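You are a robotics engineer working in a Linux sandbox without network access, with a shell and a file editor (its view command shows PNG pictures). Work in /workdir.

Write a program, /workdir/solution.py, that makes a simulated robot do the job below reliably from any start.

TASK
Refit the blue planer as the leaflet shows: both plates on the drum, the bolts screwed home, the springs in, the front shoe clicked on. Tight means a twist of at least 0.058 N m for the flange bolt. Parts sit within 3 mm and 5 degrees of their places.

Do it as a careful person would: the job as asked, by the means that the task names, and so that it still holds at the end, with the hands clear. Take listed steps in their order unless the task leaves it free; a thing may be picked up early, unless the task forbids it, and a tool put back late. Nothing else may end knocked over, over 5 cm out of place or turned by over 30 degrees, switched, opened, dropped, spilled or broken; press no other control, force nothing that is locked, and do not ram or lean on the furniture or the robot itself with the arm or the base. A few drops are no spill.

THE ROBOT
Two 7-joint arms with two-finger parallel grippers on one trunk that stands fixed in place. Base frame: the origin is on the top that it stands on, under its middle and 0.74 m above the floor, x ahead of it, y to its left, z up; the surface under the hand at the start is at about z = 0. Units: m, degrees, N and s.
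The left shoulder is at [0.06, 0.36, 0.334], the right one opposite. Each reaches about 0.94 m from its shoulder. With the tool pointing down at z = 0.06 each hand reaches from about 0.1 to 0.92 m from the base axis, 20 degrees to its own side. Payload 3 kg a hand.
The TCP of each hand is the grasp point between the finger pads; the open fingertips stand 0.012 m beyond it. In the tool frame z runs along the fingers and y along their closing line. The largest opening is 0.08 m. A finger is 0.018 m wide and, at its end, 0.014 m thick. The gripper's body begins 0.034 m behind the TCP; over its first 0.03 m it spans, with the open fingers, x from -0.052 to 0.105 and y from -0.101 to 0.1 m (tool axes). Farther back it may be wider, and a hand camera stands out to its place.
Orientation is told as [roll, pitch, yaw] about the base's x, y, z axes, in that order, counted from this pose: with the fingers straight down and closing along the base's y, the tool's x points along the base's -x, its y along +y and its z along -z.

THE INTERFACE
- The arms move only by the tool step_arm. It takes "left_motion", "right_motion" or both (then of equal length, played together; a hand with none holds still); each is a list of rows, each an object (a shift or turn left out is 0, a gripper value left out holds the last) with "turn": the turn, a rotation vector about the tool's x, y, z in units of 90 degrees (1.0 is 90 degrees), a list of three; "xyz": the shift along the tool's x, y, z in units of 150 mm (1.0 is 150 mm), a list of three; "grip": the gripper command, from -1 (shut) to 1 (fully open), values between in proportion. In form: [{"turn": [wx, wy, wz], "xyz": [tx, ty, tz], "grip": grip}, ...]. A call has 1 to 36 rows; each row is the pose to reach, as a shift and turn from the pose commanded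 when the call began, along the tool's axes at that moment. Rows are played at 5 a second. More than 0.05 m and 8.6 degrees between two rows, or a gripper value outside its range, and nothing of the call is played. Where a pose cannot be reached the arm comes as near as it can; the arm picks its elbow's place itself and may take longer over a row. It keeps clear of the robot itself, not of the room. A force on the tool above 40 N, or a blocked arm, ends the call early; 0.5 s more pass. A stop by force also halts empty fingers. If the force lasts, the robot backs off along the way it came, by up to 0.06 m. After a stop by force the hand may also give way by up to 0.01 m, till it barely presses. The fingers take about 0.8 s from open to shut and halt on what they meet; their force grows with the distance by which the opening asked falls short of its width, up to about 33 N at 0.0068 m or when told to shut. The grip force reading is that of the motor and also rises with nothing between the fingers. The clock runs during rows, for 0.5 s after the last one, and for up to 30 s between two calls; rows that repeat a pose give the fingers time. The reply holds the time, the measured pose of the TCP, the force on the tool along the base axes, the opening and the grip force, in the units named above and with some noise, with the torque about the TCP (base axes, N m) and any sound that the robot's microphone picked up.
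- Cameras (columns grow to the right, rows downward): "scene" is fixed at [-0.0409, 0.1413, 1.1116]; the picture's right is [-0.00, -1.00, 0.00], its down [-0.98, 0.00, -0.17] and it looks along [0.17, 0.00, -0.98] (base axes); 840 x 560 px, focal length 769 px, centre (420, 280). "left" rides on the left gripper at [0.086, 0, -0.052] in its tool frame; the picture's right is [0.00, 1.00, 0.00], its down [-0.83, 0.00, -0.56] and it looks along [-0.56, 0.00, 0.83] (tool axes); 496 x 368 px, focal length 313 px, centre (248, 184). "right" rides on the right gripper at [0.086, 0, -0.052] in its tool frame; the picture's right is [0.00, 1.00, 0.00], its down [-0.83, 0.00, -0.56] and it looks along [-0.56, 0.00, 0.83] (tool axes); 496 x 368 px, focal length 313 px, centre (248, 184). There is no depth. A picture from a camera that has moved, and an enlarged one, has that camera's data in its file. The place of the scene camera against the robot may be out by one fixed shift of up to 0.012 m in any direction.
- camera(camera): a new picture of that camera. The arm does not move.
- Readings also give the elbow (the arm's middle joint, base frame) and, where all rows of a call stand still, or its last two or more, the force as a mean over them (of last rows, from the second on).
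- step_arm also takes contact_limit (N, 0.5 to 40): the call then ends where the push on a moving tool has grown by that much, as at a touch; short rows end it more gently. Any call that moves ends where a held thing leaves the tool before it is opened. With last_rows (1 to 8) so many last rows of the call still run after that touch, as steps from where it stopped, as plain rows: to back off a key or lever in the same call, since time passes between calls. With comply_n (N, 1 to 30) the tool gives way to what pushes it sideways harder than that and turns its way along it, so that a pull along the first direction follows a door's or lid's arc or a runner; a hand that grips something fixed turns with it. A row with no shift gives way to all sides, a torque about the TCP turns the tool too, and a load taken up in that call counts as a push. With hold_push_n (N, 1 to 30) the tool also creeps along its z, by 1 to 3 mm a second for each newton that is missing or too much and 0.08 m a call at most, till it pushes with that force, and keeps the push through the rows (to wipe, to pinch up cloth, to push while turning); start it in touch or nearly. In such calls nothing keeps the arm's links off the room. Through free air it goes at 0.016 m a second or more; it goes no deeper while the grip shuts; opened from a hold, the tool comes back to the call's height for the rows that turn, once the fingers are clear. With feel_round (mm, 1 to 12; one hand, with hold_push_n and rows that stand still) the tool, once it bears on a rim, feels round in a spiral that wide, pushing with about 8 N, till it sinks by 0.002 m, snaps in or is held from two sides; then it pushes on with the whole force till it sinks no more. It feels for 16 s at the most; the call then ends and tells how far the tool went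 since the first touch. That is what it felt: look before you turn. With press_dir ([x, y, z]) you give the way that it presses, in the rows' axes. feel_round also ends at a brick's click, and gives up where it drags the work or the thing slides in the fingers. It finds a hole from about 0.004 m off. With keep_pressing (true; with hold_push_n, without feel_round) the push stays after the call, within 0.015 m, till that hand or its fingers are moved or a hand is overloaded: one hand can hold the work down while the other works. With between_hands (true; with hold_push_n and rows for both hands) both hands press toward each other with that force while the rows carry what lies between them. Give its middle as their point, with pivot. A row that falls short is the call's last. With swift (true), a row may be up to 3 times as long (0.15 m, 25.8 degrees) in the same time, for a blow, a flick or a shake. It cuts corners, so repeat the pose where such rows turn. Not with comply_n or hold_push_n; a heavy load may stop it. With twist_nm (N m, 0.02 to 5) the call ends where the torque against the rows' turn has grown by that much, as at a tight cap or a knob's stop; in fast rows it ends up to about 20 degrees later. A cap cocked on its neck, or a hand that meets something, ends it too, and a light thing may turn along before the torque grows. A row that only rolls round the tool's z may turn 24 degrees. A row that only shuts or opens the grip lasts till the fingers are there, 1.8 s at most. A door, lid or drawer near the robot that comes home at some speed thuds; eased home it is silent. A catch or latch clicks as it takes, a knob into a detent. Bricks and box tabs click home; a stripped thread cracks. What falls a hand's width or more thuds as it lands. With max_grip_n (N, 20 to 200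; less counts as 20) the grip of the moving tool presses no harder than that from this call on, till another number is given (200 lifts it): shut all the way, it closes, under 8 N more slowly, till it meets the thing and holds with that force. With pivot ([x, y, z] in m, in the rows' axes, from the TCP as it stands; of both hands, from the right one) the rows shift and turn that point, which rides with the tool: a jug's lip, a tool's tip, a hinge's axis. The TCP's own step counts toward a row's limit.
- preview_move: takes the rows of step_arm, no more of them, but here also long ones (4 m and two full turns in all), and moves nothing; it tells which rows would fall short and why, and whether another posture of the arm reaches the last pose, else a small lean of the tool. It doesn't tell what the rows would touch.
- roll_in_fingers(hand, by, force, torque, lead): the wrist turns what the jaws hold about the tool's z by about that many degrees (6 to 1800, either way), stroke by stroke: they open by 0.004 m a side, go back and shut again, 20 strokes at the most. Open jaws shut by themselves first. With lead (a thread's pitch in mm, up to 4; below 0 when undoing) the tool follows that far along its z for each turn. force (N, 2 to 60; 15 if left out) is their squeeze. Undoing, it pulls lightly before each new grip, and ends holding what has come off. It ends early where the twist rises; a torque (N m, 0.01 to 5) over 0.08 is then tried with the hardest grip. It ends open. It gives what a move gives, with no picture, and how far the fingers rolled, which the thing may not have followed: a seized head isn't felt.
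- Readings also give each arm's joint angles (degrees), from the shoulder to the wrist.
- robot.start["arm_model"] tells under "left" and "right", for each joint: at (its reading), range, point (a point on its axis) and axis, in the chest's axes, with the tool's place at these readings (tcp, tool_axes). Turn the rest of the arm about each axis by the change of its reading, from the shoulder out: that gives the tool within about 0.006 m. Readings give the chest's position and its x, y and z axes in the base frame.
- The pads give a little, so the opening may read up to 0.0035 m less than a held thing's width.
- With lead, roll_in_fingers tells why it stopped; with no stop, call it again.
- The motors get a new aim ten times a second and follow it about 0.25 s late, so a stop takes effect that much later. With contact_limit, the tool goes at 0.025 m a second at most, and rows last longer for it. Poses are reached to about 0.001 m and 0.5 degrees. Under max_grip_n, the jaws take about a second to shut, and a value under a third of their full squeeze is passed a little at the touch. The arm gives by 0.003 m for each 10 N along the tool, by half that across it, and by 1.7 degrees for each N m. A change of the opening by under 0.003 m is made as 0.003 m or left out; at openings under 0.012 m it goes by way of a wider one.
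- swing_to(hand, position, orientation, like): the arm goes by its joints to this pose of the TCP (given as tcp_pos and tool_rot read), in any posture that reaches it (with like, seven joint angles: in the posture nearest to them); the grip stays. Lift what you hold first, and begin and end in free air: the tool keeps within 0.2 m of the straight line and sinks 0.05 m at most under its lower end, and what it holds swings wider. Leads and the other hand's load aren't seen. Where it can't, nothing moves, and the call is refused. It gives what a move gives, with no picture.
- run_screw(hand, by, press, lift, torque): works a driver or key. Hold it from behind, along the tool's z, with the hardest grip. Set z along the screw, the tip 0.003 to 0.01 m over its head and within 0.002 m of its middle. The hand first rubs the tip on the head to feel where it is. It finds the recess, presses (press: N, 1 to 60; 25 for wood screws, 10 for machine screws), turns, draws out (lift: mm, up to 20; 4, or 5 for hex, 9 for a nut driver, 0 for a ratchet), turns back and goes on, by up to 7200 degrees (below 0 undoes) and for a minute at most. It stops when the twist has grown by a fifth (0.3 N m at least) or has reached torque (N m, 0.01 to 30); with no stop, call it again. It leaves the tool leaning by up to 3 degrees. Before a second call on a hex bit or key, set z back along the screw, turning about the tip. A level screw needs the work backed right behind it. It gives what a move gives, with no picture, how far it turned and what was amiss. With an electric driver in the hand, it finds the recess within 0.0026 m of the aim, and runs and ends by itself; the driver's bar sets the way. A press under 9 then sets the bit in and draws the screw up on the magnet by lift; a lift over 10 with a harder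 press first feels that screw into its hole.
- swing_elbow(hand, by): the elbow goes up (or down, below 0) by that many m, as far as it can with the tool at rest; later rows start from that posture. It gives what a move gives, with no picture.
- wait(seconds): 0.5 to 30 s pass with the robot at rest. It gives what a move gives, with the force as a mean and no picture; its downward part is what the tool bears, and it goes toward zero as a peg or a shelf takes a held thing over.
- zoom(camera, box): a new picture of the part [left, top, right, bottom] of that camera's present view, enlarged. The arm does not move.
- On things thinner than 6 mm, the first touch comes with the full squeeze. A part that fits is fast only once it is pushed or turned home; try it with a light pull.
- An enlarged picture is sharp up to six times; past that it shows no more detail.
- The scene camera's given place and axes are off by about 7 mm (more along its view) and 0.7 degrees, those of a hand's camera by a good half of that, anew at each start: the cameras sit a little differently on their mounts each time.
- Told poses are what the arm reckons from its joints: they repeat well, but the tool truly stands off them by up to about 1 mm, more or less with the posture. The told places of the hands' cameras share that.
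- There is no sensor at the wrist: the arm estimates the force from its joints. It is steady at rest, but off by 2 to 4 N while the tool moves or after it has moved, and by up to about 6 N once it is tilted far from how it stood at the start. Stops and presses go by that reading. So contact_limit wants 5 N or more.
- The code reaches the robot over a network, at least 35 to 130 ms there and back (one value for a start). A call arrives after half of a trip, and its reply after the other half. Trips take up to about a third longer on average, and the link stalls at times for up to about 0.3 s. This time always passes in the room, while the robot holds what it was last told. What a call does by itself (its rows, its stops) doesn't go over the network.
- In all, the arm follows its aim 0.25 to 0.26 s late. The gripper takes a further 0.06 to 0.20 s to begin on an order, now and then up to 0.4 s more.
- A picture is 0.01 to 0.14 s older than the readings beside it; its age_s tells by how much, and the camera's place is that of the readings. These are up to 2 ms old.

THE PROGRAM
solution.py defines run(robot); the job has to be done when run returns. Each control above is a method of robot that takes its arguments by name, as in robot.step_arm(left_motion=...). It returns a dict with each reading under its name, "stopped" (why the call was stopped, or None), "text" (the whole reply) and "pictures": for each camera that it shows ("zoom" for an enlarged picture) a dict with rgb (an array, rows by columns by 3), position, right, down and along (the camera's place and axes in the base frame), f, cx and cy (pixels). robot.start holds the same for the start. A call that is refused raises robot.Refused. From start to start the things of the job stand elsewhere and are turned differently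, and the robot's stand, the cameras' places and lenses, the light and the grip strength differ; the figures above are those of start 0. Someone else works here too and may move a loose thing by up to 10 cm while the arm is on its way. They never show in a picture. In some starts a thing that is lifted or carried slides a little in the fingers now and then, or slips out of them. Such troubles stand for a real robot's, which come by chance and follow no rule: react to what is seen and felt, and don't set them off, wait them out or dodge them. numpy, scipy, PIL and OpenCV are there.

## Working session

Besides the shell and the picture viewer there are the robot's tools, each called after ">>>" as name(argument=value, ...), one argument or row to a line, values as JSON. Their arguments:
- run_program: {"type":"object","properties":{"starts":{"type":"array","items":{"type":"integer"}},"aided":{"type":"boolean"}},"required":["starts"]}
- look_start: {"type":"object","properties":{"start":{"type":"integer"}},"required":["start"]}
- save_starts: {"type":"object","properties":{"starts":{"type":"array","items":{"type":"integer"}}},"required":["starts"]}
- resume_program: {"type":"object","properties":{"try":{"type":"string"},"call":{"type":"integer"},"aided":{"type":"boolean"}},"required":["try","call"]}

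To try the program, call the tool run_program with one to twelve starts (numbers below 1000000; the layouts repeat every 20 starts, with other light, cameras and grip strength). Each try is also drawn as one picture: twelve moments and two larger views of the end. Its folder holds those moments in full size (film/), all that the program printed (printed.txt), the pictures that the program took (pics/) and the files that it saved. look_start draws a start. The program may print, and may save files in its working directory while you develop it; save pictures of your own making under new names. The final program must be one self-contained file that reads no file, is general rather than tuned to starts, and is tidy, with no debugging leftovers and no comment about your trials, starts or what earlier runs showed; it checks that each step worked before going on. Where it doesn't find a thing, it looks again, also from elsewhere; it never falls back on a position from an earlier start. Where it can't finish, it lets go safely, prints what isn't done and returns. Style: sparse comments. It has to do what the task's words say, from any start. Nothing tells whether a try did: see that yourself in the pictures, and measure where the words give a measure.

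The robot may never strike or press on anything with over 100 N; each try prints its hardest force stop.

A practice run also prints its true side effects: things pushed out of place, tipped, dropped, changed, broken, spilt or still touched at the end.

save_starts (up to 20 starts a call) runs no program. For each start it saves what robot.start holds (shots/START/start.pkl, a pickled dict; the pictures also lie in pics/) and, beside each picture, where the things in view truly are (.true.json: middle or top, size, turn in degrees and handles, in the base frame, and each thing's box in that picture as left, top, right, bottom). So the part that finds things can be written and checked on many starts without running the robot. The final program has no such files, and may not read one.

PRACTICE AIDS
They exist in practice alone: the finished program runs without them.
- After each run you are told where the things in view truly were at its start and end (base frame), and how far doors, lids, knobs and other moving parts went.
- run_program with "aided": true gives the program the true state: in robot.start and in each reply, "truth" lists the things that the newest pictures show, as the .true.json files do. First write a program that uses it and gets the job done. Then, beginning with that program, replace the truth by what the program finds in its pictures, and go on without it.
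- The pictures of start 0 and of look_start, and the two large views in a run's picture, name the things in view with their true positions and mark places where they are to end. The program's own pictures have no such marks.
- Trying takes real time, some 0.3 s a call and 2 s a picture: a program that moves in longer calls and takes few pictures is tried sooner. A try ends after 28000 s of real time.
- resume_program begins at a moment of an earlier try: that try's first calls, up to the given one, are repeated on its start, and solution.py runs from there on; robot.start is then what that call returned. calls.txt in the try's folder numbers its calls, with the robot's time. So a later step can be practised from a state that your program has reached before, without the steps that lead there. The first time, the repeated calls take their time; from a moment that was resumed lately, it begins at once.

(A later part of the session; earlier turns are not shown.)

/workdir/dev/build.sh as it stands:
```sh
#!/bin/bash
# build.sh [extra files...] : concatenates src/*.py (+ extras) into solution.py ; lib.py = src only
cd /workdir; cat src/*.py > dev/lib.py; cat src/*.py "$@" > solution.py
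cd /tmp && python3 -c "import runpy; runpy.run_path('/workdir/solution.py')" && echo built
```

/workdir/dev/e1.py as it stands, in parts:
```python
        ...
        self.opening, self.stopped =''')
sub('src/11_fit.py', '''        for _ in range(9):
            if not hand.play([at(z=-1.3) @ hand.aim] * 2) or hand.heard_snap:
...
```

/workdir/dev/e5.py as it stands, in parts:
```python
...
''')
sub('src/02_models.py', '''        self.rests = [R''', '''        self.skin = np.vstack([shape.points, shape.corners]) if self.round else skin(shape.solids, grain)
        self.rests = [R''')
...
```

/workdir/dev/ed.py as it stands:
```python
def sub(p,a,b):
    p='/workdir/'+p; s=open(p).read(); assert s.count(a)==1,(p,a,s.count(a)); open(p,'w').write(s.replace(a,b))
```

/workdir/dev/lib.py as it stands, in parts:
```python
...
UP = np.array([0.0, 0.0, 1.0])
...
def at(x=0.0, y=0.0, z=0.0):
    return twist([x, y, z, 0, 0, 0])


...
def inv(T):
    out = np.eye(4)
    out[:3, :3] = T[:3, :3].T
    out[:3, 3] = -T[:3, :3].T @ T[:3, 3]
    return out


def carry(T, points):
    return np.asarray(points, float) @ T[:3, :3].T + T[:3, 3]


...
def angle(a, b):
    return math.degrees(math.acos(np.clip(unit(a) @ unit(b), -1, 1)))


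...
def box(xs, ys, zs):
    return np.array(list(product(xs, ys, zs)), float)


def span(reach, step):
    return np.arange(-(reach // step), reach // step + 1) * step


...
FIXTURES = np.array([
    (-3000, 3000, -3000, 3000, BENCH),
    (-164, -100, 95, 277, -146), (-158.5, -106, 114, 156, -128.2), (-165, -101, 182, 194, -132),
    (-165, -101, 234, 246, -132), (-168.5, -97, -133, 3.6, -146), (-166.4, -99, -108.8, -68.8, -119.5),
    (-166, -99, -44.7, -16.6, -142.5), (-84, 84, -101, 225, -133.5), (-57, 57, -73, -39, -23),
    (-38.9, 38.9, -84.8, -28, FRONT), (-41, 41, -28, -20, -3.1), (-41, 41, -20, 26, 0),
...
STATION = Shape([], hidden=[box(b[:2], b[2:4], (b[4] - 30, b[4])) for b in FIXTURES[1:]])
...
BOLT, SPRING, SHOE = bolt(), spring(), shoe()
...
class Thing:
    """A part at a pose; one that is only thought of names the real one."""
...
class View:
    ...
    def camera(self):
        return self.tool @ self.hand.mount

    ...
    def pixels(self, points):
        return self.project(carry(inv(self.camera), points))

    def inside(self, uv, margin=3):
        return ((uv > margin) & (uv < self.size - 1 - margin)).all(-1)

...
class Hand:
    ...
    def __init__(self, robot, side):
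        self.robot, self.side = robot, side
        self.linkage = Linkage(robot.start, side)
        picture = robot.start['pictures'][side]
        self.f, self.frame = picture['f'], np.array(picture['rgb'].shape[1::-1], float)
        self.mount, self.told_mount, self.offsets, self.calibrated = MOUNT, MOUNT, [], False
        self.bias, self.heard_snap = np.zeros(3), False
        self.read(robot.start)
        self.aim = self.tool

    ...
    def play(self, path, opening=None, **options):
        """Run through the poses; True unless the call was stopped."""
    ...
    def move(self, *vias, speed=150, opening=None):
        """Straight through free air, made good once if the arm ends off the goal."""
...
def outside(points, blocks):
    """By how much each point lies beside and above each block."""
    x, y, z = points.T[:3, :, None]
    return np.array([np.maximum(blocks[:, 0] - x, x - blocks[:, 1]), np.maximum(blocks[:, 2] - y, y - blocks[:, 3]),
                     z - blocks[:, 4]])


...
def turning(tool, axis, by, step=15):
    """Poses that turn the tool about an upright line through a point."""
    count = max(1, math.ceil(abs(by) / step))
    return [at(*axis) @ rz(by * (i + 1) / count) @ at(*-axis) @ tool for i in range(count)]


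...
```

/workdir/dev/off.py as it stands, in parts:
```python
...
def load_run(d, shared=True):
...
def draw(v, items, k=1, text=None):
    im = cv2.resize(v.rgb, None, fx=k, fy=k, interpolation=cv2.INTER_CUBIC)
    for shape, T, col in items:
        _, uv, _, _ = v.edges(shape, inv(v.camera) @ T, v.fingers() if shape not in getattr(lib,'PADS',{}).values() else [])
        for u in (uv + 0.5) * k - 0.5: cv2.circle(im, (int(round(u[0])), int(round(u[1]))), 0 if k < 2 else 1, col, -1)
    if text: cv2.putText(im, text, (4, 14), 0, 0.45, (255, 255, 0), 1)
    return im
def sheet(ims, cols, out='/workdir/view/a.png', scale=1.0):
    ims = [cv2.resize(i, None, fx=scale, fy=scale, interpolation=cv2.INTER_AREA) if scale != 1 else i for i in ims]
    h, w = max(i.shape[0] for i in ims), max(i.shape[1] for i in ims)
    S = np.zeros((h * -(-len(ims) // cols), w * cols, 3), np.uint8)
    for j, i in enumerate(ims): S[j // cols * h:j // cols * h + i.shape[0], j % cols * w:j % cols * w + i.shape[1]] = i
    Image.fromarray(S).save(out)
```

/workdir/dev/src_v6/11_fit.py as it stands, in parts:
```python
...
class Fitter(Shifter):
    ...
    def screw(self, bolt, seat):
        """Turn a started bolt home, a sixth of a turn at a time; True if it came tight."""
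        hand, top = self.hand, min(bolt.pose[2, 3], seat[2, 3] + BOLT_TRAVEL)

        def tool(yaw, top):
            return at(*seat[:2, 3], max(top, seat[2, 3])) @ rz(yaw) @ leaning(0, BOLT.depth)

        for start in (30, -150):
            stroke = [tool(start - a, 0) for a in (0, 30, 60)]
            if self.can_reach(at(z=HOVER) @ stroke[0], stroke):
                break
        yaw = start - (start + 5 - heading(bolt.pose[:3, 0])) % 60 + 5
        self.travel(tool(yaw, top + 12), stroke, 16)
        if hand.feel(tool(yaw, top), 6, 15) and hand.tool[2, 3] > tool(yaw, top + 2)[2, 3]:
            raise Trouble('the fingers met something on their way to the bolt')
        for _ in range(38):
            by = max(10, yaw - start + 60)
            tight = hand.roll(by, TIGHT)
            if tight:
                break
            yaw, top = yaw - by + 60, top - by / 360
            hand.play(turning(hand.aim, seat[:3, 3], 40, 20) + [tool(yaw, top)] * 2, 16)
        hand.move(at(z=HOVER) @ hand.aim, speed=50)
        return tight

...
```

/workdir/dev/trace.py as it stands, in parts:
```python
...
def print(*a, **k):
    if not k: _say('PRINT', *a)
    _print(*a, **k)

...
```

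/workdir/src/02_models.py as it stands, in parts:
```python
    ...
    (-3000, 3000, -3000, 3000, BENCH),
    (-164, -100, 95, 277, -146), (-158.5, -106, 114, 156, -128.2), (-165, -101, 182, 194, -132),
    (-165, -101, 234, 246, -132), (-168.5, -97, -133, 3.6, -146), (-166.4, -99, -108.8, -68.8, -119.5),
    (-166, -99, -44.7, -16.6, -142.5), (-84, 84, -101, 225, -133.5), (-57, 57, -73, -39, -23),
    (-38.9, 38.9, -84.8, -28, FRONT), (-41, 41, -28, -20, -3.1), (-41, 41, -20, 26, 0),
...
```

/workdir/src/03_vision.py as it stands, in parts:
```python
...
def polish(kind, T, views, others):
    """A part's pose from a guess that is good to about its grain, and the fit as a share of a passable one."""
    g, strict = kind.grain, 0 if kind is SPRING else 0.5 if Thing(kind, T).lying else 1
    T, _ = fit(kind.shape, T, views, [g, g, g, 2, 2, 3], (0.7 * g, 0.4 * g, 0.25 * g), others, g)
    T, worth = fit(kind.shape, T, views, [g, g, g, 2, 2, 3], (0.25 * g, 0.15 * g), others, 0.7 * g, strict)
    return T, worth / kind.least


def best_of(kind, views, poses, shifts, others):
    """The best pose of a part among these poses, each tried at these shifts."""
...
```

View /workdir/view/a.png

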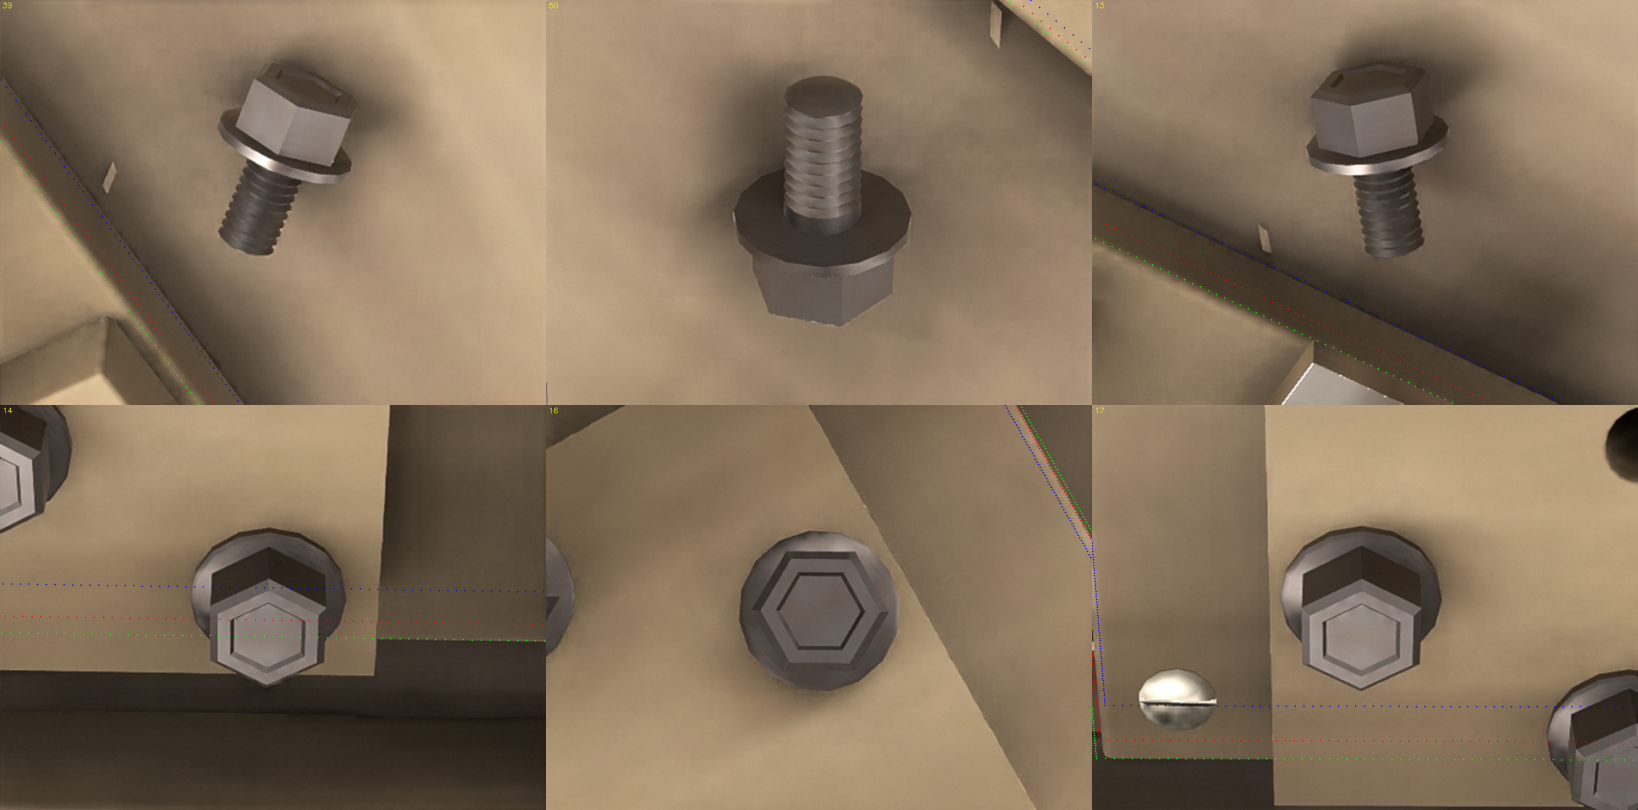

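```bash
cd /workdir/dev; cat > t33.py <<'E'
from off import *
from scipy.ndimage import map_coordinates
V=[]
for s in (20,21,23,25,26,27,28):
    V += [v for v in load_run('../runs/055_start%d'%s, shared=False) if v.meta['calibrated']]
print(len(V))
G=[]
for v in V:
    g=np.log(cv2.GaussianBlur(v.rgb.astype(np.float32).mean(2),(0,0),1.2)+8)
    G.append((cv2.Sobel(g,cv2.CV_32F,1,0).astype(np.float16),cv2.Sobel(g,cv2.CV_32F,0,1).astype(np.float16)))
def edge_pts(b,e,d,z):
    if e<2: return np.array([(b[e]+d,y,z) for y in np.linspace(b[2]+3,b[3]-3,14)]), np.array([0,1.,0])
    return np.array([(x,b[e]+d,z) for x in np.linspace(b[0]+3,b[1]-3,14)]), np.array([1.,0,0])
ds=np.arange(-5,5.1,.5); zs=np.arange(-6,6.1,.5)
for bi in range(1,10):
    b=FIXTURES[bi]; tot=[]
    for e in range(4):
        P0,t=edge_pts(b,e,0,b[4]); S=np.zeros((len(zs),len(ds))); n=0
        n_=np.array([1.,0,0]) if e<2 else np.array([0,1.,0])
        off=(zs[:,None,None]*UP+ds[None,:,None]*n_)
        others=np.delete(FIXTURES,bi,0)
        for v,(gx,gy) in zip(V,G):
            c=v.camera[:3,3]; loc=carry(inv(v.camera),P0)
            if loc[:,2].min()<50: continue
            uv=v.pixels(P0); ok=v.inside(uv,25)
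            if ok.sum()<2: continue
            ray=P0[:,None]+(c-P0)[:,None]*np.linspace(0.01,1,60)[None,:,None]
            ok&=(outside(ray.reshape(-1,3),others).max(0).min(1).reshape(len(P0),-1)>0).all(1)
            if ok.sum()<2: continue
            P=P0[ok]; d=v.pixels(P+t)-v.pixels(P); d/=np.linalg.norm(d,axis=1)[:,None]
            u=v.pixels((P[None,None]+off[:,:,None]).reshape(-1,3)).reshape(len(zs),len(ds),len(P),2)
            a=[map_coordinates(g.astype(np.float32),[u[...,1],u[...,0]],order=1) for g in (gx,gy)]
            s=np.abs(a[0]*-d[:,1]+a[1]*d[:,0]).clip(0,.5).mean(2); S+=s*len(P); n+=len(P)
        if n: 
            S/=n; tot.append(S); i,j=np.unravel_index(S.argmax(),S.shape); print('  ',bi,e,'n',n,'dz',zs[i],'edge',b[e]+ds[j],'s %.2f'%S.max())
    prof=sum(S.max(1) for S in tot); i=prof.argmax()
    print(bi,b,'-> top',b[4]+zs[i],[b[e]+ds[S[i].argmax()] for e,S in enumerate(tot)])
E
timeout 570 python3 t33.py
```

```text
720
   1 0 n 519 dz 3.5 edge -164.5 s 0.34
   1 1 n 627 dz 3.5 edge -100.5 s 0.39
   1 2 n 388 dz 2.5 edge 95.0 s 0.48
   1 3 n 569 dz 2.5 edge 275.5 s 0.49
1 [-164. -100.   95.  277. -146.] -> top -143.0 [np.float64(-164.5), np.float64(-100.5), np.float64(95.0), np.float64(275.5)]
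   2 0 n 552 dz 0.0 edge -158.5 s 0.46
   2 1 n 819 dz 0.0 edge -106.5 s 0.42
   2 2 n 558 dz 0.0 edge 113.5 s 0.35
   2 3 n 911 dz 0.0 edge 155.5 s 0.41
2 [-158.5 -106.   114.   156.  -128.2] -> top -128.2 [np.float64(-158.5), np.float64(-106.5), np.float64(113.5), np.float64(155.5)]
   3 0 n 718 dz 3.5 edge -162.5 s 0.41
   3 1 n 853 dz 3.5 edge -102.5 s 0.43
   3 2 n 718 dz 4.0 edge 186.0 s 0.18
   3 3 n 795 dz -6.0 edge 199.0 s 0.22
3 [-165. -101.  182.  194. -132.] -> top -128.5 [np.float64(-162.5), np.float64(-102.5), np.float64(185.5), np.float64(196.5)]
   4 0 n 755 dz 2.5 edge -162.5 s 0.39
   4 1 n 794 dz 2.5 edge -102.5 s 0.40
   4 2 n 806 dz -1.0 edge 229.0 s 0.26
   4 3 n 733 dz 6.0 edge 251.0 s 0.22
4 [-165. -101.  234.  246. -132.] -> top -130.0 [np.float64(-162.5), np.float64(-102.5), np.float64(229.0), np.float64(248.5)]
   5 0 n 453 dz 0.0 edge -168.5 s 0.37
   5 1 n 478 dz -1.0 edge -96.5 s 0.42
   5 2 n 1065 dz -0.5 edge -132.5 s 0.32
   5 3 n 300 dz -1.5 edge 3.6 s 0.50
5 [-168.5  -97.  -133.     3.6 -146. ] -> top -146.5 [np.float64(-168.5), np.float64(-96.5), np.float64(-132.5), np.float64(3.6)]
   6 0 n 535 dz -0.5 edge -166.9 s 0.43
   6 1 n 519 dz -0.5 edge -99.0 s 0.41
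   6 2 n 744 dz 0.0 edge -108.8 s 0.38
   6 3 n 524 dz 0.0 edge -68.8 s 0.42
6 [-166.4  -99.  -108.8  -68.8 -119.5] -> top -120.0 [np.float64(-166.9), np.float64(-99.0), np.float64(-108.8), np.float64(-68.8)]
   7 0 n 497 dz 1.0 edge -167.0 s 0.46
   7 1 n 710 dz -1.5 edge -97.0 s 0.42
   7 2 n 758 dz 0.0 edge -44.7 s 0.34
   7 3 n 527 dz 1.5 edge -17.1 s 0.39
7 [-166.   -99.   -44.7  -16.6 -142.5] -> top -141.0 [np.float64(-167.0), np.float64(-99.0), np.float64(-44.7), np.float64(-17.1)]
   8 0 n 405 dz -0.5 edge -84.5 s 0.48
   8 1 n 92 dz -2.0 edge 85.0 s 0.41
   8 2 n 233 dz -1.5 edge -99.5 s 0.42
   8 3 n 126 dz -1.5 edge 225.5 s 0.49
8 [ -84.    84.  -101.   225.  -133.5] -> top -135.0 [np.float64(-84.5), np.float64(85.0), np.float64(-99.5), np.float64(225.5)]
   9 0 n 143 dz 1.5 edge -57.0 s 0.42
   9 1 n 1121 dz -0.5 edge 57.0 s 0.30
   9 2 n 49 dz 3.0 edge -73.5 s 0.18
   9 3 n 48 dz 0.5 edge -41.0 s 0.31
9 [-57.  57. -73. -39. -23.] -> top -23.0 [np.float64(-57.0), np.float64(56.5), np.float64(-73.5), np.float64(-41.0)]
```

```bash
cd /workdir/dev; cat > t32.py <<'E'
from off import *
V=[]
for s in (20,26): V += [v for v in load_run('../runs/055_start%d'%s, shared=False) if v.meta['calibrated']]
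def line(im, v, a, b, col, k=2):
    p = (v.pixels(np.linspace(a,b,60))+0.5)*k-0.5
    for u in p: cv2.circle(im,(int(round(u[0])),int(round(u[1]))),1,col,-1)
B=[(-165,-101,180.5,196.5,-132),(-165,-101,232.5,248.5,-132),(-167,-98,-44.7,-17,-141.5),(-84.5,85,-100,225.5,-134.5)]
ims=[]
for tgt in ((-133,188,-132),(-133,-30,-141)):
  c=[v for v in V if v.inside(v.pixels(np.array([tgt],float)),60).all() and carry(inv(v.camera),np.array(tgt,float))[2]>0 and angle(v.camera[:3,3]-tgt,UP)>17]
  print(len(c))
  for v in c[-1:0:-max(1,len(c)//3)][:3]:
    im=draw(v,[],2,v.tag[9:30])
    for x0,x1,y0,y1,z in B:
        P=[(x0,y0,z),(x1,y0,z),(x1,y1,z),(x0,y1,z)]
        for i in range(4): line(im,v,P[i],P[i-1],(255,0,0))
    ims.append(im)
sheet(ims,3,scale=0.55)
E
python3 t32.py
```

```text
7
2
```

View /workdir/view/a.png

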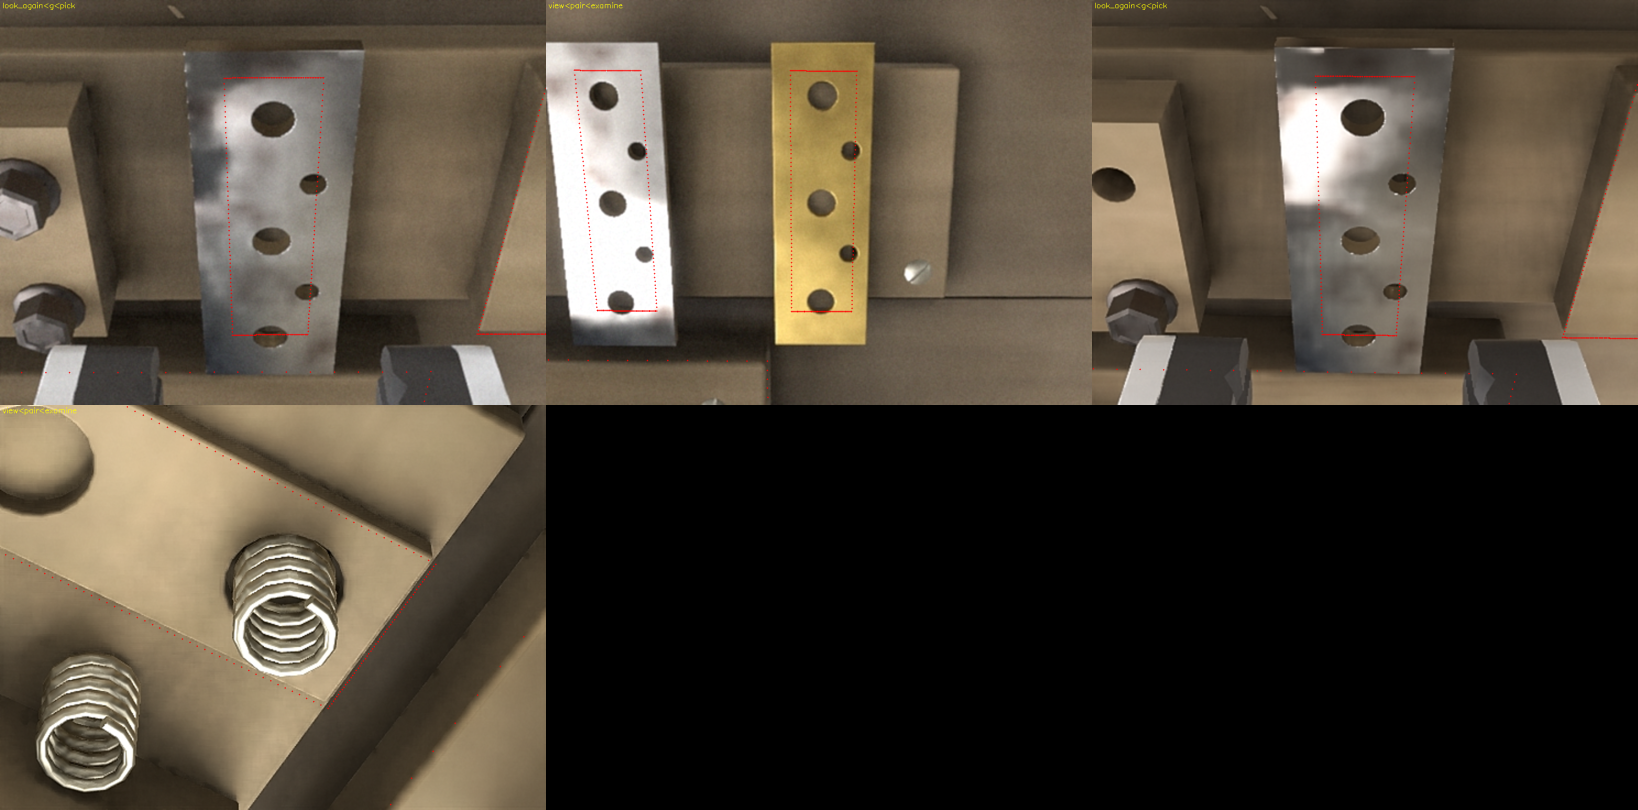

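```bash
cd /workdir; cp -r src dev/src_v7; PYTHONPATH=dev python3 - <<'E'
from ed import sub
sub('src/02_models.py','''    (-164, -100, 95, 277, -146), (-158.5, -106, 114, 156, -128.2), (-165, -101, 182, 194, -132),
    (-165, -101, 234, 246, -132),''','''    (-164.5, -100.5, 95, 275.5, -143), (-158.5, -106, 114, 156, -128.2), (-165, -101, 180.5, 196.5, -132),
    (-165, -101, 232.5, 248.5, -132),''')
sub('src/02_models.py','(-84, 84, -101, 225, -133.5)','(-84.5, 85, -100, 225.5, -134.5)')
sub('src/11_fit.py','hand.play(turning(hand.aim, seat[:3, 3], 40, 20) + [tool(yaw, top)] * 2, 16)','hand.move(tool(yaw, top), opening=16)')
E
dev/build.sh; cd dev; cat t19.py; python3 - <<'E'
from off import *
V=load_run('../runs/055_start26',shared=False)
p=np.array([[-189.6,-22.2,-146]])
sel=[(i,v) for i,v in enumerate(V) if v.meta['calibrated'] and carry(inv(v.camera),p)[0,2]>0 and v.inside(v.pixels(p),5).all() and 50<i<140]
print([(i,v.tag[9:30]) for i,v in sel])
ims=[]
for i,v in sel[:12]:
    im=draw(v,[],1,'%d %s'%(i,v.tag[9:30])); u=v.pixels(p)[0]; cv2.circle(im,(int(u[0]),int(u[1])),30,(255,0,0),1); ims.append(im)
sheet(ims,4,scale=0.8)
E
```

```text
built
# replay examine on recorded runs: t19.py part RUN...
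from t18 import *
LOG=[]
_b=lib.best_of
def b(kind,*a):
    r=_b(kind,*a); LOG.append('%s%s%.2f'%(kind.name[:2],'~' if sys._getframe(1).f_code.co_name=='tumbled' else ' ',r[1])); return r
lib.best_of=b
def replay(d, j, scan, views, show=True):
    spot=aim(views); t=truth(views,spot)
    c=cell_for(int(d.split('start')[1])%20,'right',cls=Fitter); c.pair=lambda *a: views
    ps=patches(scan,unlike_wood(scan))
    if not ps: return
    p=min(ps,key=lambda p: np.linalg.norm((p[0]-spot)[:2]))
    LOG.clear(); t0=time.time()
    r=c.examine(scan.camera[:3,3],np.r_[spot[:2],-135] if np.linalg.norm((p[0]-spot)[:2])>10 else p[0], p[1] if np.linalg.norm((p[0]-spot)[:2])<10 else 20)
    near=t and np.linalg.norm(t[1]-spot)<30
    ok=bool(r)==bool(near) and (not r or r.kind is t[0] and np.linalg.norm(r.middle-t[1])<4)
    print('ok ' if ok else 'BAD',d,j,'%s t%d %s'%(t[0].name[:7],t[2]['tilt'],t[1].round()) if near else 'nothing','->','%s t%3.0f e%s'%(r.kind.name[:7],r.tilt,(r.middle-t[1]).round(1) if t else '') if r else 'NONE','|',*LOG,flush=True)
if __name__=='__main__':
    for d in sys.argv[2:]:
        for j,scan,views in pairs(d):
            spot=aim(views); t=truth(views,spot)
            if t and t[0].name[:2] in sys.argv[1].split(',') and (t[0] is not BOLT or t[2]['tilt']>10 or 'all' in sys.argv[1]): replay(d,j,scan,views)
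[(63, 'view<scan<g'), (66, 'view<pair<examine'), (67, 'view<pair<examine'), (69, 'view<scan<g'), (79, 'view<scan<g'), (82, 'view<scan<g'), (83, 'view<pair<examine'), (84, 'view<pair<examine'), (118, 'view<scan<g'), (119, 'view<pair<examine'), (120, 'view<pair<examine'), (121, 'view<pair<examine'), (125, 'view<scan<g'), (126, 'look_again<g<pick'), (128, 'view<scan<g'), (137, 'view<scan<g')]
```

View /workdir/view/a.png

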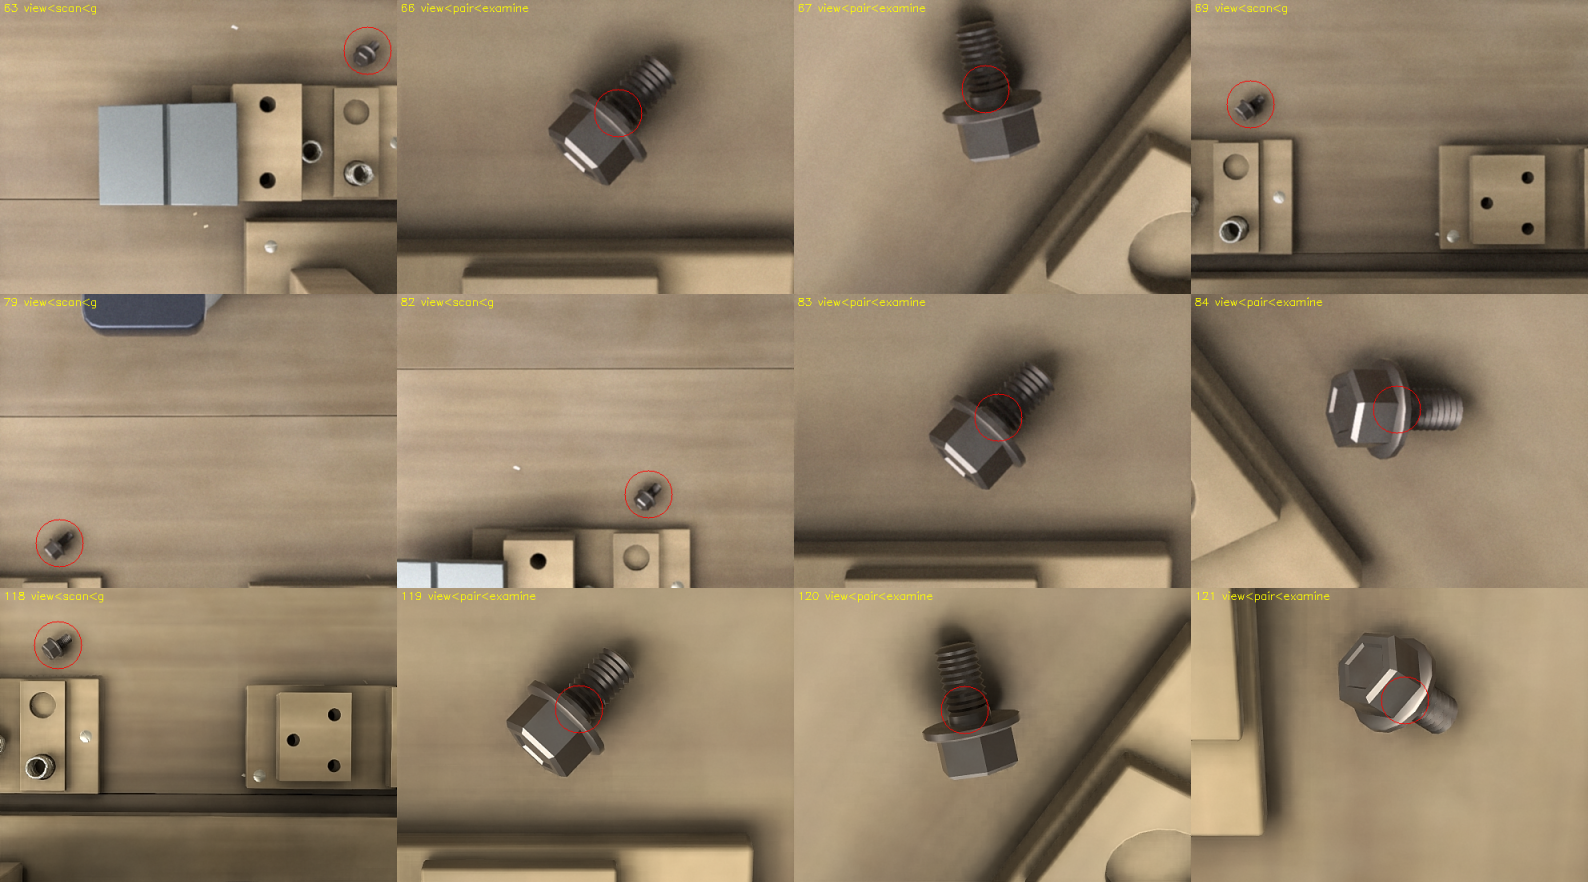

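```bash
cd /workdir; cat src/03_vision.py
```

```text
# ---------------------------------------------------------------- model fitting

class View:
    """A hand camera's picture, with the camera's told pose and the opening at that moment."""

    def __init__(self, picture, hand, told, opening):
        self.rgb, self.hand, self.told, self.opening = picture['rgb'], hand, told, opening
        self.f = float(picture['f'])
        self.centre = np.array([picture['cx'], picture['cy']], float) - 0.5
        self.size = np.array(self.rgb.shape[1::-1])
        self.tone = np.log(self.rgb.astype(np.float32) + 20)

    @property
    def tool(self):
        return self.told @ inv(self.hand.told_mount)

    @property
    def camera(self):
        return self.tool @ self.hand.mount

    def project(self, points):
        return self.centre + self.f * points[..., :2] / points[..., 2:].clip(1)

    def pixels(self, points):
        return self.project(carry(inv(self.camera), points))

    def inside(self, uv, margin=3):
        return ((uv > margin) & (uv < self.size - 1 - margin)).all(-1)

    def on_level(self, uv, z):
        ray = self.camera[:3, :3] @ np.r_[(uv - self.centre) / self.f, 1]
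        return self.camera[:3, 3] + ray * (z - self.camera[2, 3]) / ray[2]

    @lru_cache(12)
    def tensor(self, blur):
        soft = cv2.GaussianBlur(self.tone, (0, 0), blur)
        gx, gy = (cv2.Sobel(soft, cv2.CV_32F, i, 1 - i, scale=blur / 4) for i in (1, 0))
        return np.dstack([(gx * gx).sum(2), (gx * gy).sum(2), (gy * gy).sum(2)])

    @lru_cache(20)
    def field(self, blur):
        """Edge directions as doubled angles, of length near 1 on a clear edge."""
        J = self.tensor(blur)
        F = (J[..., 0] - J[..., 2]) + 2j * J[..., 1]
        F = F / (np.abs(F) + 0.08 ** 2)
        F[[0, -1]] = F[:, [0, -1]] = 0
        return F.astype(np.complex64)

    @lru_cache(6)
    def ridges(self, blur):
        return Ridges(self, blur)

    def suited(self, shape, point):
        """The view in which this shape shows best when it is at that point."""
        if not shape.wire:
            return self
        blur = round(0.45 * shape.wire * self.f / carry(inv(self.camera), point)[2] * 2) / 2
        return self.ridges(max(blur, 0.8))

    def sample(self, image, uv):
        u, v = np.moveaxis((uv + 0.5).clip(0, self.size - 1).astype(int), -1, 0)
        return image[v, u]

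    def agreement(self, shape, T, shifts, blockers, grain, most=120):
        """How well the outline lies on edges, to within grain mm, for each shift of T in the camera's frame."""
        seen, _, normal, depth = self.edges(shape, T, blockers, framed=False)
        if len(seen) < 6:
            return np.zeros(len(shifts))
        pick = np.linspace(0, len(seen) - 1, min(most, len(seen))).astype(int)
        blur = 0.9 * 1.5 ** max(0, round(math.log(0.5 * grain * self.f / np.median(depth) / 0.9, 1.5)))
        uv = self.project((carry(T, shape.points[seen[pick]]) + shifts[:, None]).astype(np.float32))
        wanted = (normal[pick, 0] - 1j * normal[pick, 1]) ** 2
        return (self.sample(self.field(blur), uv) @ wanted).real / len(pick)

    def slide(self, shape, T, blockers, reach):
        """The shift across the line of sight, of up to reach mm, that best lays the outline on edges."""
        steps = np.linspace(-reach, reach, 25)
        shifts = box(steps, steps, (0,))
        return shifts[self.agreement(shape, T, shifts, blockers, reach / 12, 240).argmax()]

    def fingers(self, grow=0.6):
        T = inv(self.hand.mount)
        return [(FINGERS[s], T @ at(y=s * self.opening / 2), grow) for s in (-1, 1)]

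    def strength(self, uv, normal, offsets, blur):
        """How strongly the picture changes across, and not along, each edge at these offsets."""
        grid = (uv[:, None] + offsets[None, :, None] * normal[:, None]).astype(np.float32)
        J = cv2.remap(self.tensor(blur), grid[..., 0], grid[..., 1], cv2.INTER_LINEAR)
        c, s = normal[:, :1], normal[:, 1:]
        across = c * c * J[..., 0] + 2 * c * s * J[..., 1] + s * s * J[..., 2]
        return np.sqrt((across - 2.5 * (J[..., 0] + J[..., 2] - across)).clip(0))

    def edges(self, shape, T, blockers, framed=True):
        seen = shape.outline(T, blockers)
        points = carry(T, shape.points[seen])
        uv = self.project(points)
        along = self.project(points + 0.1 * shape.tangents[seen] @ T[:3, :3].T) - uv
        keep = (self.inside(uv) | (not framed)) & (points[:, 2] > 20)
        keep &= np.linalg.norm(along, axis=1) > 0.025 * self.f / points[:, 2].clip(1)
        return seen[keep], uv[keep], unit(along[keep])[:, ::-1] * [1, -1], points[keep, 2]

    def match(self, shape, T, blockers, within):
        """For each visible model point the likeliest edge within so many mm."""
        seen, uv, normal, depth = self.edges(shape, T, blockers)
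        if len(seen) < 6:
            return None
        reach = max(2.0, within * self.f / np.median(depth))
        step = max(0.5, reach / 24)
        offsets = np.arange(-math.ceil(reach / step) - 1, math.ceil(reach / step) + 2) * step
        g = self.strength(uv, normal, offsets, 0.9 if reach < 12 else 1.6)
        mid = g[:, 1:-1]
        worth = mid ** 2 / (mid ** 2 + 0.08 ** 2) * (mid >= g[:, :-2]) * (mid > g[:, 2:])
        best = (worth * np.exp(-1.2 * (offsets[1:-1] / reach) ** 2)).argmax(1)
        row = np.arange(len(best))
        a, b, c = g[row, best], g[row, best + 1], g[row, best + 2]
        shift = offsets[best + 1] + step * (0.5 * (a - c) / np.minimum(a - 2 * b + c, -1e-9)).clip(-1, 1)
        return shape.points[seen], uv + shift[:, None] * normal, normal, worth[row, best], reach

    def support(self, shape, T, blockers=(), slack=1.2, strict=0.0):
        """The share of the visible outline that lies on an edge; strict weighs in the direction where it is least."""
        seen, uv, normal, _ = self.edges(shape, T, blockers)
        if len(seen) < 6:
            return 0.0
        g = self.strength(uv, normal, np.linspace(-slack, slack, 5), 0.9).max(1)
        on = g ** 2 / (g ** 2 + 0.08 ** 2)
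        least = np.linalg.eigvals(np.linalg.pinv(normal) @ (normal * on[:, None])).real.min()
        return float((strict * least + (1 - strict) * on.mean()) * min(1, len(seen) / (0.4 * len(shape.outline(T)))))


class Ridges(View):
    """The same picture, with thin bright lines in the place of edges."""

    def __init__(self, view, blur):
        vars(self).update(vars(view))
        soft = cv2.GaussianBlur(view.tone.mean(2), (0, 0), blur)
        xx, xy, yy = (-cv2.Sobel(soft, cv2.CV_32F, i, 2 - i, scale=blur ** 2 / 4) for i in (2, 1, 0))
        spread = np.hypot(xx - yy, 2 * xy) + 1e-9
        power = (xx + yy + spread).clip(0) ** 2 / spread / 12
        self.lines = np.dstack([spread + xx - yy, 2 * xy, spread - xx + yy]) * power[..., None]

    @lru_cache(8)
    def tensor(self, blur):
        return cv2.GaussianBlur(self.lines, (0, 0), blur)


def refine(terms, sigma, stages, x=None):
    """Fit parameters to edges. A term is (view, shape, parameters -> pose in the camera, blockers)."""
    sigma = np.asarray(sigma, float)
    x = np.zeros(len(sigma)) if x is None else np.array(x, float)
    for within in stages:
        found = [(view, place, view.match(shape, place(x), blockers, within))
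                 for view, shape, place, blockers in terms]
        found = [f for f in found if f[2] is not None]

        def misses(x):
            return [((view.project(carry(place(x), m[0])) - m[1]) * m[2]).sum(1) for view, place, m in found]

        for _ in range(3 if found else 0):
            now = misses(x)
            weight = np.concatenate([m[3] / (1 + (r / max(0.6, m[4] / 5)) ** 2) / max(1.0, m[4] / 4) ** 2
                                     * min(1.0, 120 / len(r)) for r, (_, _, m) in zip(now, found)])
            now = np.concatenate(now)
            J = np.array([np.concatenate(misses(x + d)) - now for d in np.eye(len(x)) * 1e-3]).T * 1e3
            x -= np.linalg.solve(J.T @ (J * weight[:, None]) + np.diag(sigma ** -2.0),
                                 J.T @ (weight * now) + x / sigma ** 2)
    return x


def blockers_in(view, others):
    return view.fingers() + [(shape, inv(view.camera) @ T, grow) for shape, T, grow in others]


def fit(shape, T, views, sigma, stages, others=(), slide=0.0, strict=0.0):
    """The pose near T whose edges agree best with the views, and how well they do; the first view counts most."""
    terms, x, middle = [], np.zeros(4 + 2 * len(views)), carry(T, shape.corners.mean(0))
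    for k, view in enumerate(views):
        view, seen = view.suited(shape, middle), inv(view.camera) @ T
        blockers = blockers_in(view, others)
        shift = view.slide(shape, seen, blockers, slide) if slide else np.zeros(3)
        if k:
            x[4 + 2 * k:6 + 2 * k] = shift[:2] - view.camera[:3, :2].T @ T[:3, :3] @ x[:3]
        else:
            x[:3] = seen[:3, :3].T @ shift

        def place(x, k=k, seen=seen):
            return at(*x[4 + 2 * k:6 + 2 * k] if k else ()) @ seen @ twist(x)
        terms.append((view, shape, place, blockers))
    x = refine(terms, list(sigma) + [0.15] * (2 * len(views) - 2), stages, x)
    return T @ twist(x), float(np.mean([v.support(shape, place(x), b, strict=strict) for v, _, place, b in terms]))


def polish(kind, T, views, others):
    """A part's pose from a guess that is good to about its grain, and the fit as a share of a passable one."""
    g, strict = kind.grain, 0 if kind is SPRING else 0.5 if Thing(kind, T).lying else 1
    T, _ = fit(kind.shape, T, views, [g, g, g, 2, 2, 3], (0.7 * g, 0.4 * g, 0.25 * g), others, g)
    T, worth = fit(kind.shape, T, views, [g, g, g, 2, 2, 3], (0.25 * g, 0.15 * g), others, 0.7 * g, strict)
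    return T, worth / kind.least


def best_of(kind, views, poses, shifts, others):
    """The best pose of a part among these poses, each tried at these shifts."""
    suited, found = [view.suited(kind.shape, poses[0][:3, 3]) for view in views], []
    for T in poses:
        worth = sum(v.agreement(kind.shape, inv(v.camera) @ T, shifts @ v.camera[:3, :3], v.fingers(), kind.grain, 90)
                    for v in suited)
        worth[carry(T, kind.shape.corners)[:, 2].min() + shifts[:, 2] < BENCH - 1 - kind.grain] = -1
        found.append((worth.max(), at(*shifts[worth.argmax()]) @ T))
    found.sort(key=lambda f: -f[0])
    best = max((polish(kind, T, views, others) for _, T in found[:6]), key=lambda f: f[1])
    again = [best[0] @ rz(spin) for spin in (span(20, 20) if kind is BOLT else (0,))]
    return max(best, *(polish(kind, T, views, others) for T in again), key=lambda f: f[1])


def tumbled(kind, T, views, others):
    """The best pose of a part near T, whichever way it has come to lie."""
    middle = at(*carry(T, kind.middle))
    if kind.round:
        turns = [rz(yaw) @ ry(tilt) @ rz(spin) for tilt in range(0, 181 if kind is BOLT else 91, 15)
                 for yaw in np.linspace(0, 360, max(1, round(24 * math.sin(math.radians(tilt)))), endpoint=False)
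                 for spin in ((0, 20, 40) if kind is BOLT else (0, 120, 240))]
    else:
        turns = [inv(middle) @ T @ at(*kind.middle) @ rz(yaw) @ ry(a) @ rx(b)
                 for yaw, a, b in product(range(0, kind.symmetry, 180), span(49, 7), span(84, 12))]
    steps = span(3.1, 1) * kind.grain
    return best_of(kind, views, [middle @ R @ at(*-kind.middle) for R in turns], box(steps, steps, 5 / 3 * steps), others)


def between_fingers(kind, view, held):
    """The pose of a held part. One picture hardly tells depth, so a slide is taken to be along the fingers."""
    view, shape, g = view.suited(kind.shape, carry(view.tool @ held, kind.middle)), kind.shape, kind.grain
    camera, pad, fingers = inv(view.hand.mount), at(z=8), view.fingers()
    shifts, found = box(span(g, g / 2), (0,), span(3.7, g / 3) + 2.3), []
    price = np.array([0.05, 0, 0.012, 0, 0.008 if kind is SPRING else 0.004, 0])

    def settle(T):
        def place(x):
            return camera @ pad @ twist(x[:5].tolist() + [0]) @ inv(pad) @ T @ rz(x[5])
        x = refine([(view, shape, place, fingers)], [0.15, 0.1, 1, 0.5, 1.5, 3 if kind.round else 0.5],
                   g * np.array([0.7, 0.4, 0.25, 0.15]))
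        T = view.hand.mount @ place(x)
        slide = np.r_[carry(T @ inv(held), pad[:3, 3]) - pad[:3, 3], 0, angle(T[:3, 2], held[:3, 2]), 0]
        return view.support(shape, place(x), fingers, 0.8) - price @ abs(slide), T

    for turn, spin in product(span(36, 4), {BOLT: range(-20, 31, 10), SPRING: range(0, 360, 60)}.get(kind, (0,))):
        T = pad @ ry(turn) @ inv(pad) @ held @ rz(spin)
        worth = view.agreement(shape, camera @ T, shifts @ camera[:3, :3].T, fingers, g / 2)
        worth -= abs(shifts) @ price[:3] + abs(turn) * price[4]
        found.append((worth.max(), at(*shifts[worth.argmax()]) @ T))
    found.sort(key=lambda f: -f[0])
    return max(map(settle, [held] + [T for _, T in found[:4]]), key=lambda f: f[0])[1]


def cover(view, points, grow):
    """A mask of the points' hull, grown by so many mm."""
    mask = np.zeros(view.rgb.shape[:2], np.uint8)
    hull = cv2.convexHull(view.pixels(points).clip(-9000, 9000).astype(np.int32))
    cv2.fillConvexPoly(mask, hull, 1)
    cv2.polylines(mask, [hull], True, 1, 1 + round(2 * grow * view.f / (view.camera[2, 3] - points[:, 2].mean())))
    return mask > 0


def uncovered(view, margin, height=-100):
    """Where no fixture over this height shows; the default leaves out just the planer."""
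    return ~np.any([cover(view, box(b[:2], b[2:4], (height, b[4])), margin) for b in FIXTURES if b[4] > height], axis=0)


def unlike_wood(view):
    """Where a picture of the bench is greyer or yellower than its wood, or glares."""
    free = uncovered(view, 4)
    soft = np.log(cv2.GaussianBlur(view.rgb.astype(np.float32), (0, 0), 1.2) + 3)
    tone = soft - (np.median(soft[free], axis=0) if free.any() else 0)
    warmth = soft[..., 0] - soft[..., 2]
    warmth -= np.median(warmth[free]) if free.any() else 0
    level = cv2.medianBlur((100 + 1000 * warmth.clip(-0.06, 0.08)).astype(np.uint8), 51) / 1000 - 0.1
    glare = (tone[..., 1] > 0.3) & (soft[..., 1] > math.log(228)) & uncovered(view, 4, -133.7)
    return free & ((warmth < level - 0.1) | (warmth > 0.32) | glare)


def patches(view, mask):
    """Middle, length and outline of each patch that is large enough for a part, the largest first."""
    found = []
    for outline in cv2.findContours(mask.astype(np.uint8), cv2.RETR_EXTERNAL, cv2.CHAIN_APPROX_SIMPLE)[0]:
        outline = cv2.convexHull(outline)[:, 0]
        points = np.array([view.on_level(uv, -135)[:2] for uv in outline], np.float32)
        middle, sides, _ = cv2.minAreaRect(points)
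        if max(sides) > 10.5 and min(sides) > 6:
            found.append((np.r_[middle, -135], max(sides), outline))
    return sorted(found, key=lambda f: -f[1])
```

```bash
cd /workdir; sed -i 's/uncovered(view, 4, -133.7)/uncovered(view, 4, -135)/' src/03_vision.py; grep -n "133\.\|-146" src/*.py | cut -c1-160; dev/build.sh; cd dev; cat > t34.py <<'E'
from off import *
V=load_run('../runs/055_start26',shared=False)
O=[(STATION,np.eye(4),-1)]
spot=np.array([-189.6,-22.2,-146])
def guess(kind):
    steps=span(6,kind.grain); return [at(*spot)@R for R in kind.rests], box(steps,steps,span(3,kind.grain))
T,w=best_of(BOLT,V[120:122],*guess(BOLT),O); print(w,Thing(BOLT,T).middle,Thing(BOLT,T).tilt)
ims=[]
for a in (66,83,119):
    vs=V[a:a+2]
    T2,w=polish(BOLT,T,vs,O); print(a,'polish from truth',w,Thing(BOLT,T2).middle,Thing(BOLT,T2).tilt,[polish(BOLT,T,[v],O)[1] for v in vs])
    T3,w=best_of(BOLT,vs,*guess(BOLT),O); print(a,'best_of',w,Thing(BOLT,T3).middle,Thing(BOLT,T3).tilt)
    ims+=[draw(v,[(BOLT.shape,T2,(255,0,0))],2) for v in vs]
sheet(ims,3,scale=0.55)
E
python3 t34.py
```

```text
src/02_models.py:35:    (-165, -101, 232.5, 248.5, -132), (-168.5, -97, -133, 3.6, -146), (-166.4, -99, -108.8, -68.8, -119.5),
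built
1.4469732164801141 [-188.99  -22.62 -147.25] 67.61094584055594
66 polish from truth 1.3360043410525375 [-189.32  -22.22 -146.34] 67.14227072237003 [1.3783887894800737, 1.287047374076643]
66 best_of 0.5487123867966274 [-192.82  -19.9  -146.67] 177.78052748115172
83 polish from truth 1.3766163630554973 [-189.31  -22.36 -145.88] 67.51860944699068 [1.4193421646056705, 1.3415182796101877]
83 best_of 0.7141580042578595 [-187.16  -23.91 -146.2 ] 174.9542411423676
119 polish from truth 1.4220797248884292 [-189.69  -22.63 -146.93] 67.56996685126865 [1.4938494631514332, 1.3675920301097735]
119 best_of 0.5618154076759541 [-193.86  -19.47 -143.8 ] 174.43120672744254
```

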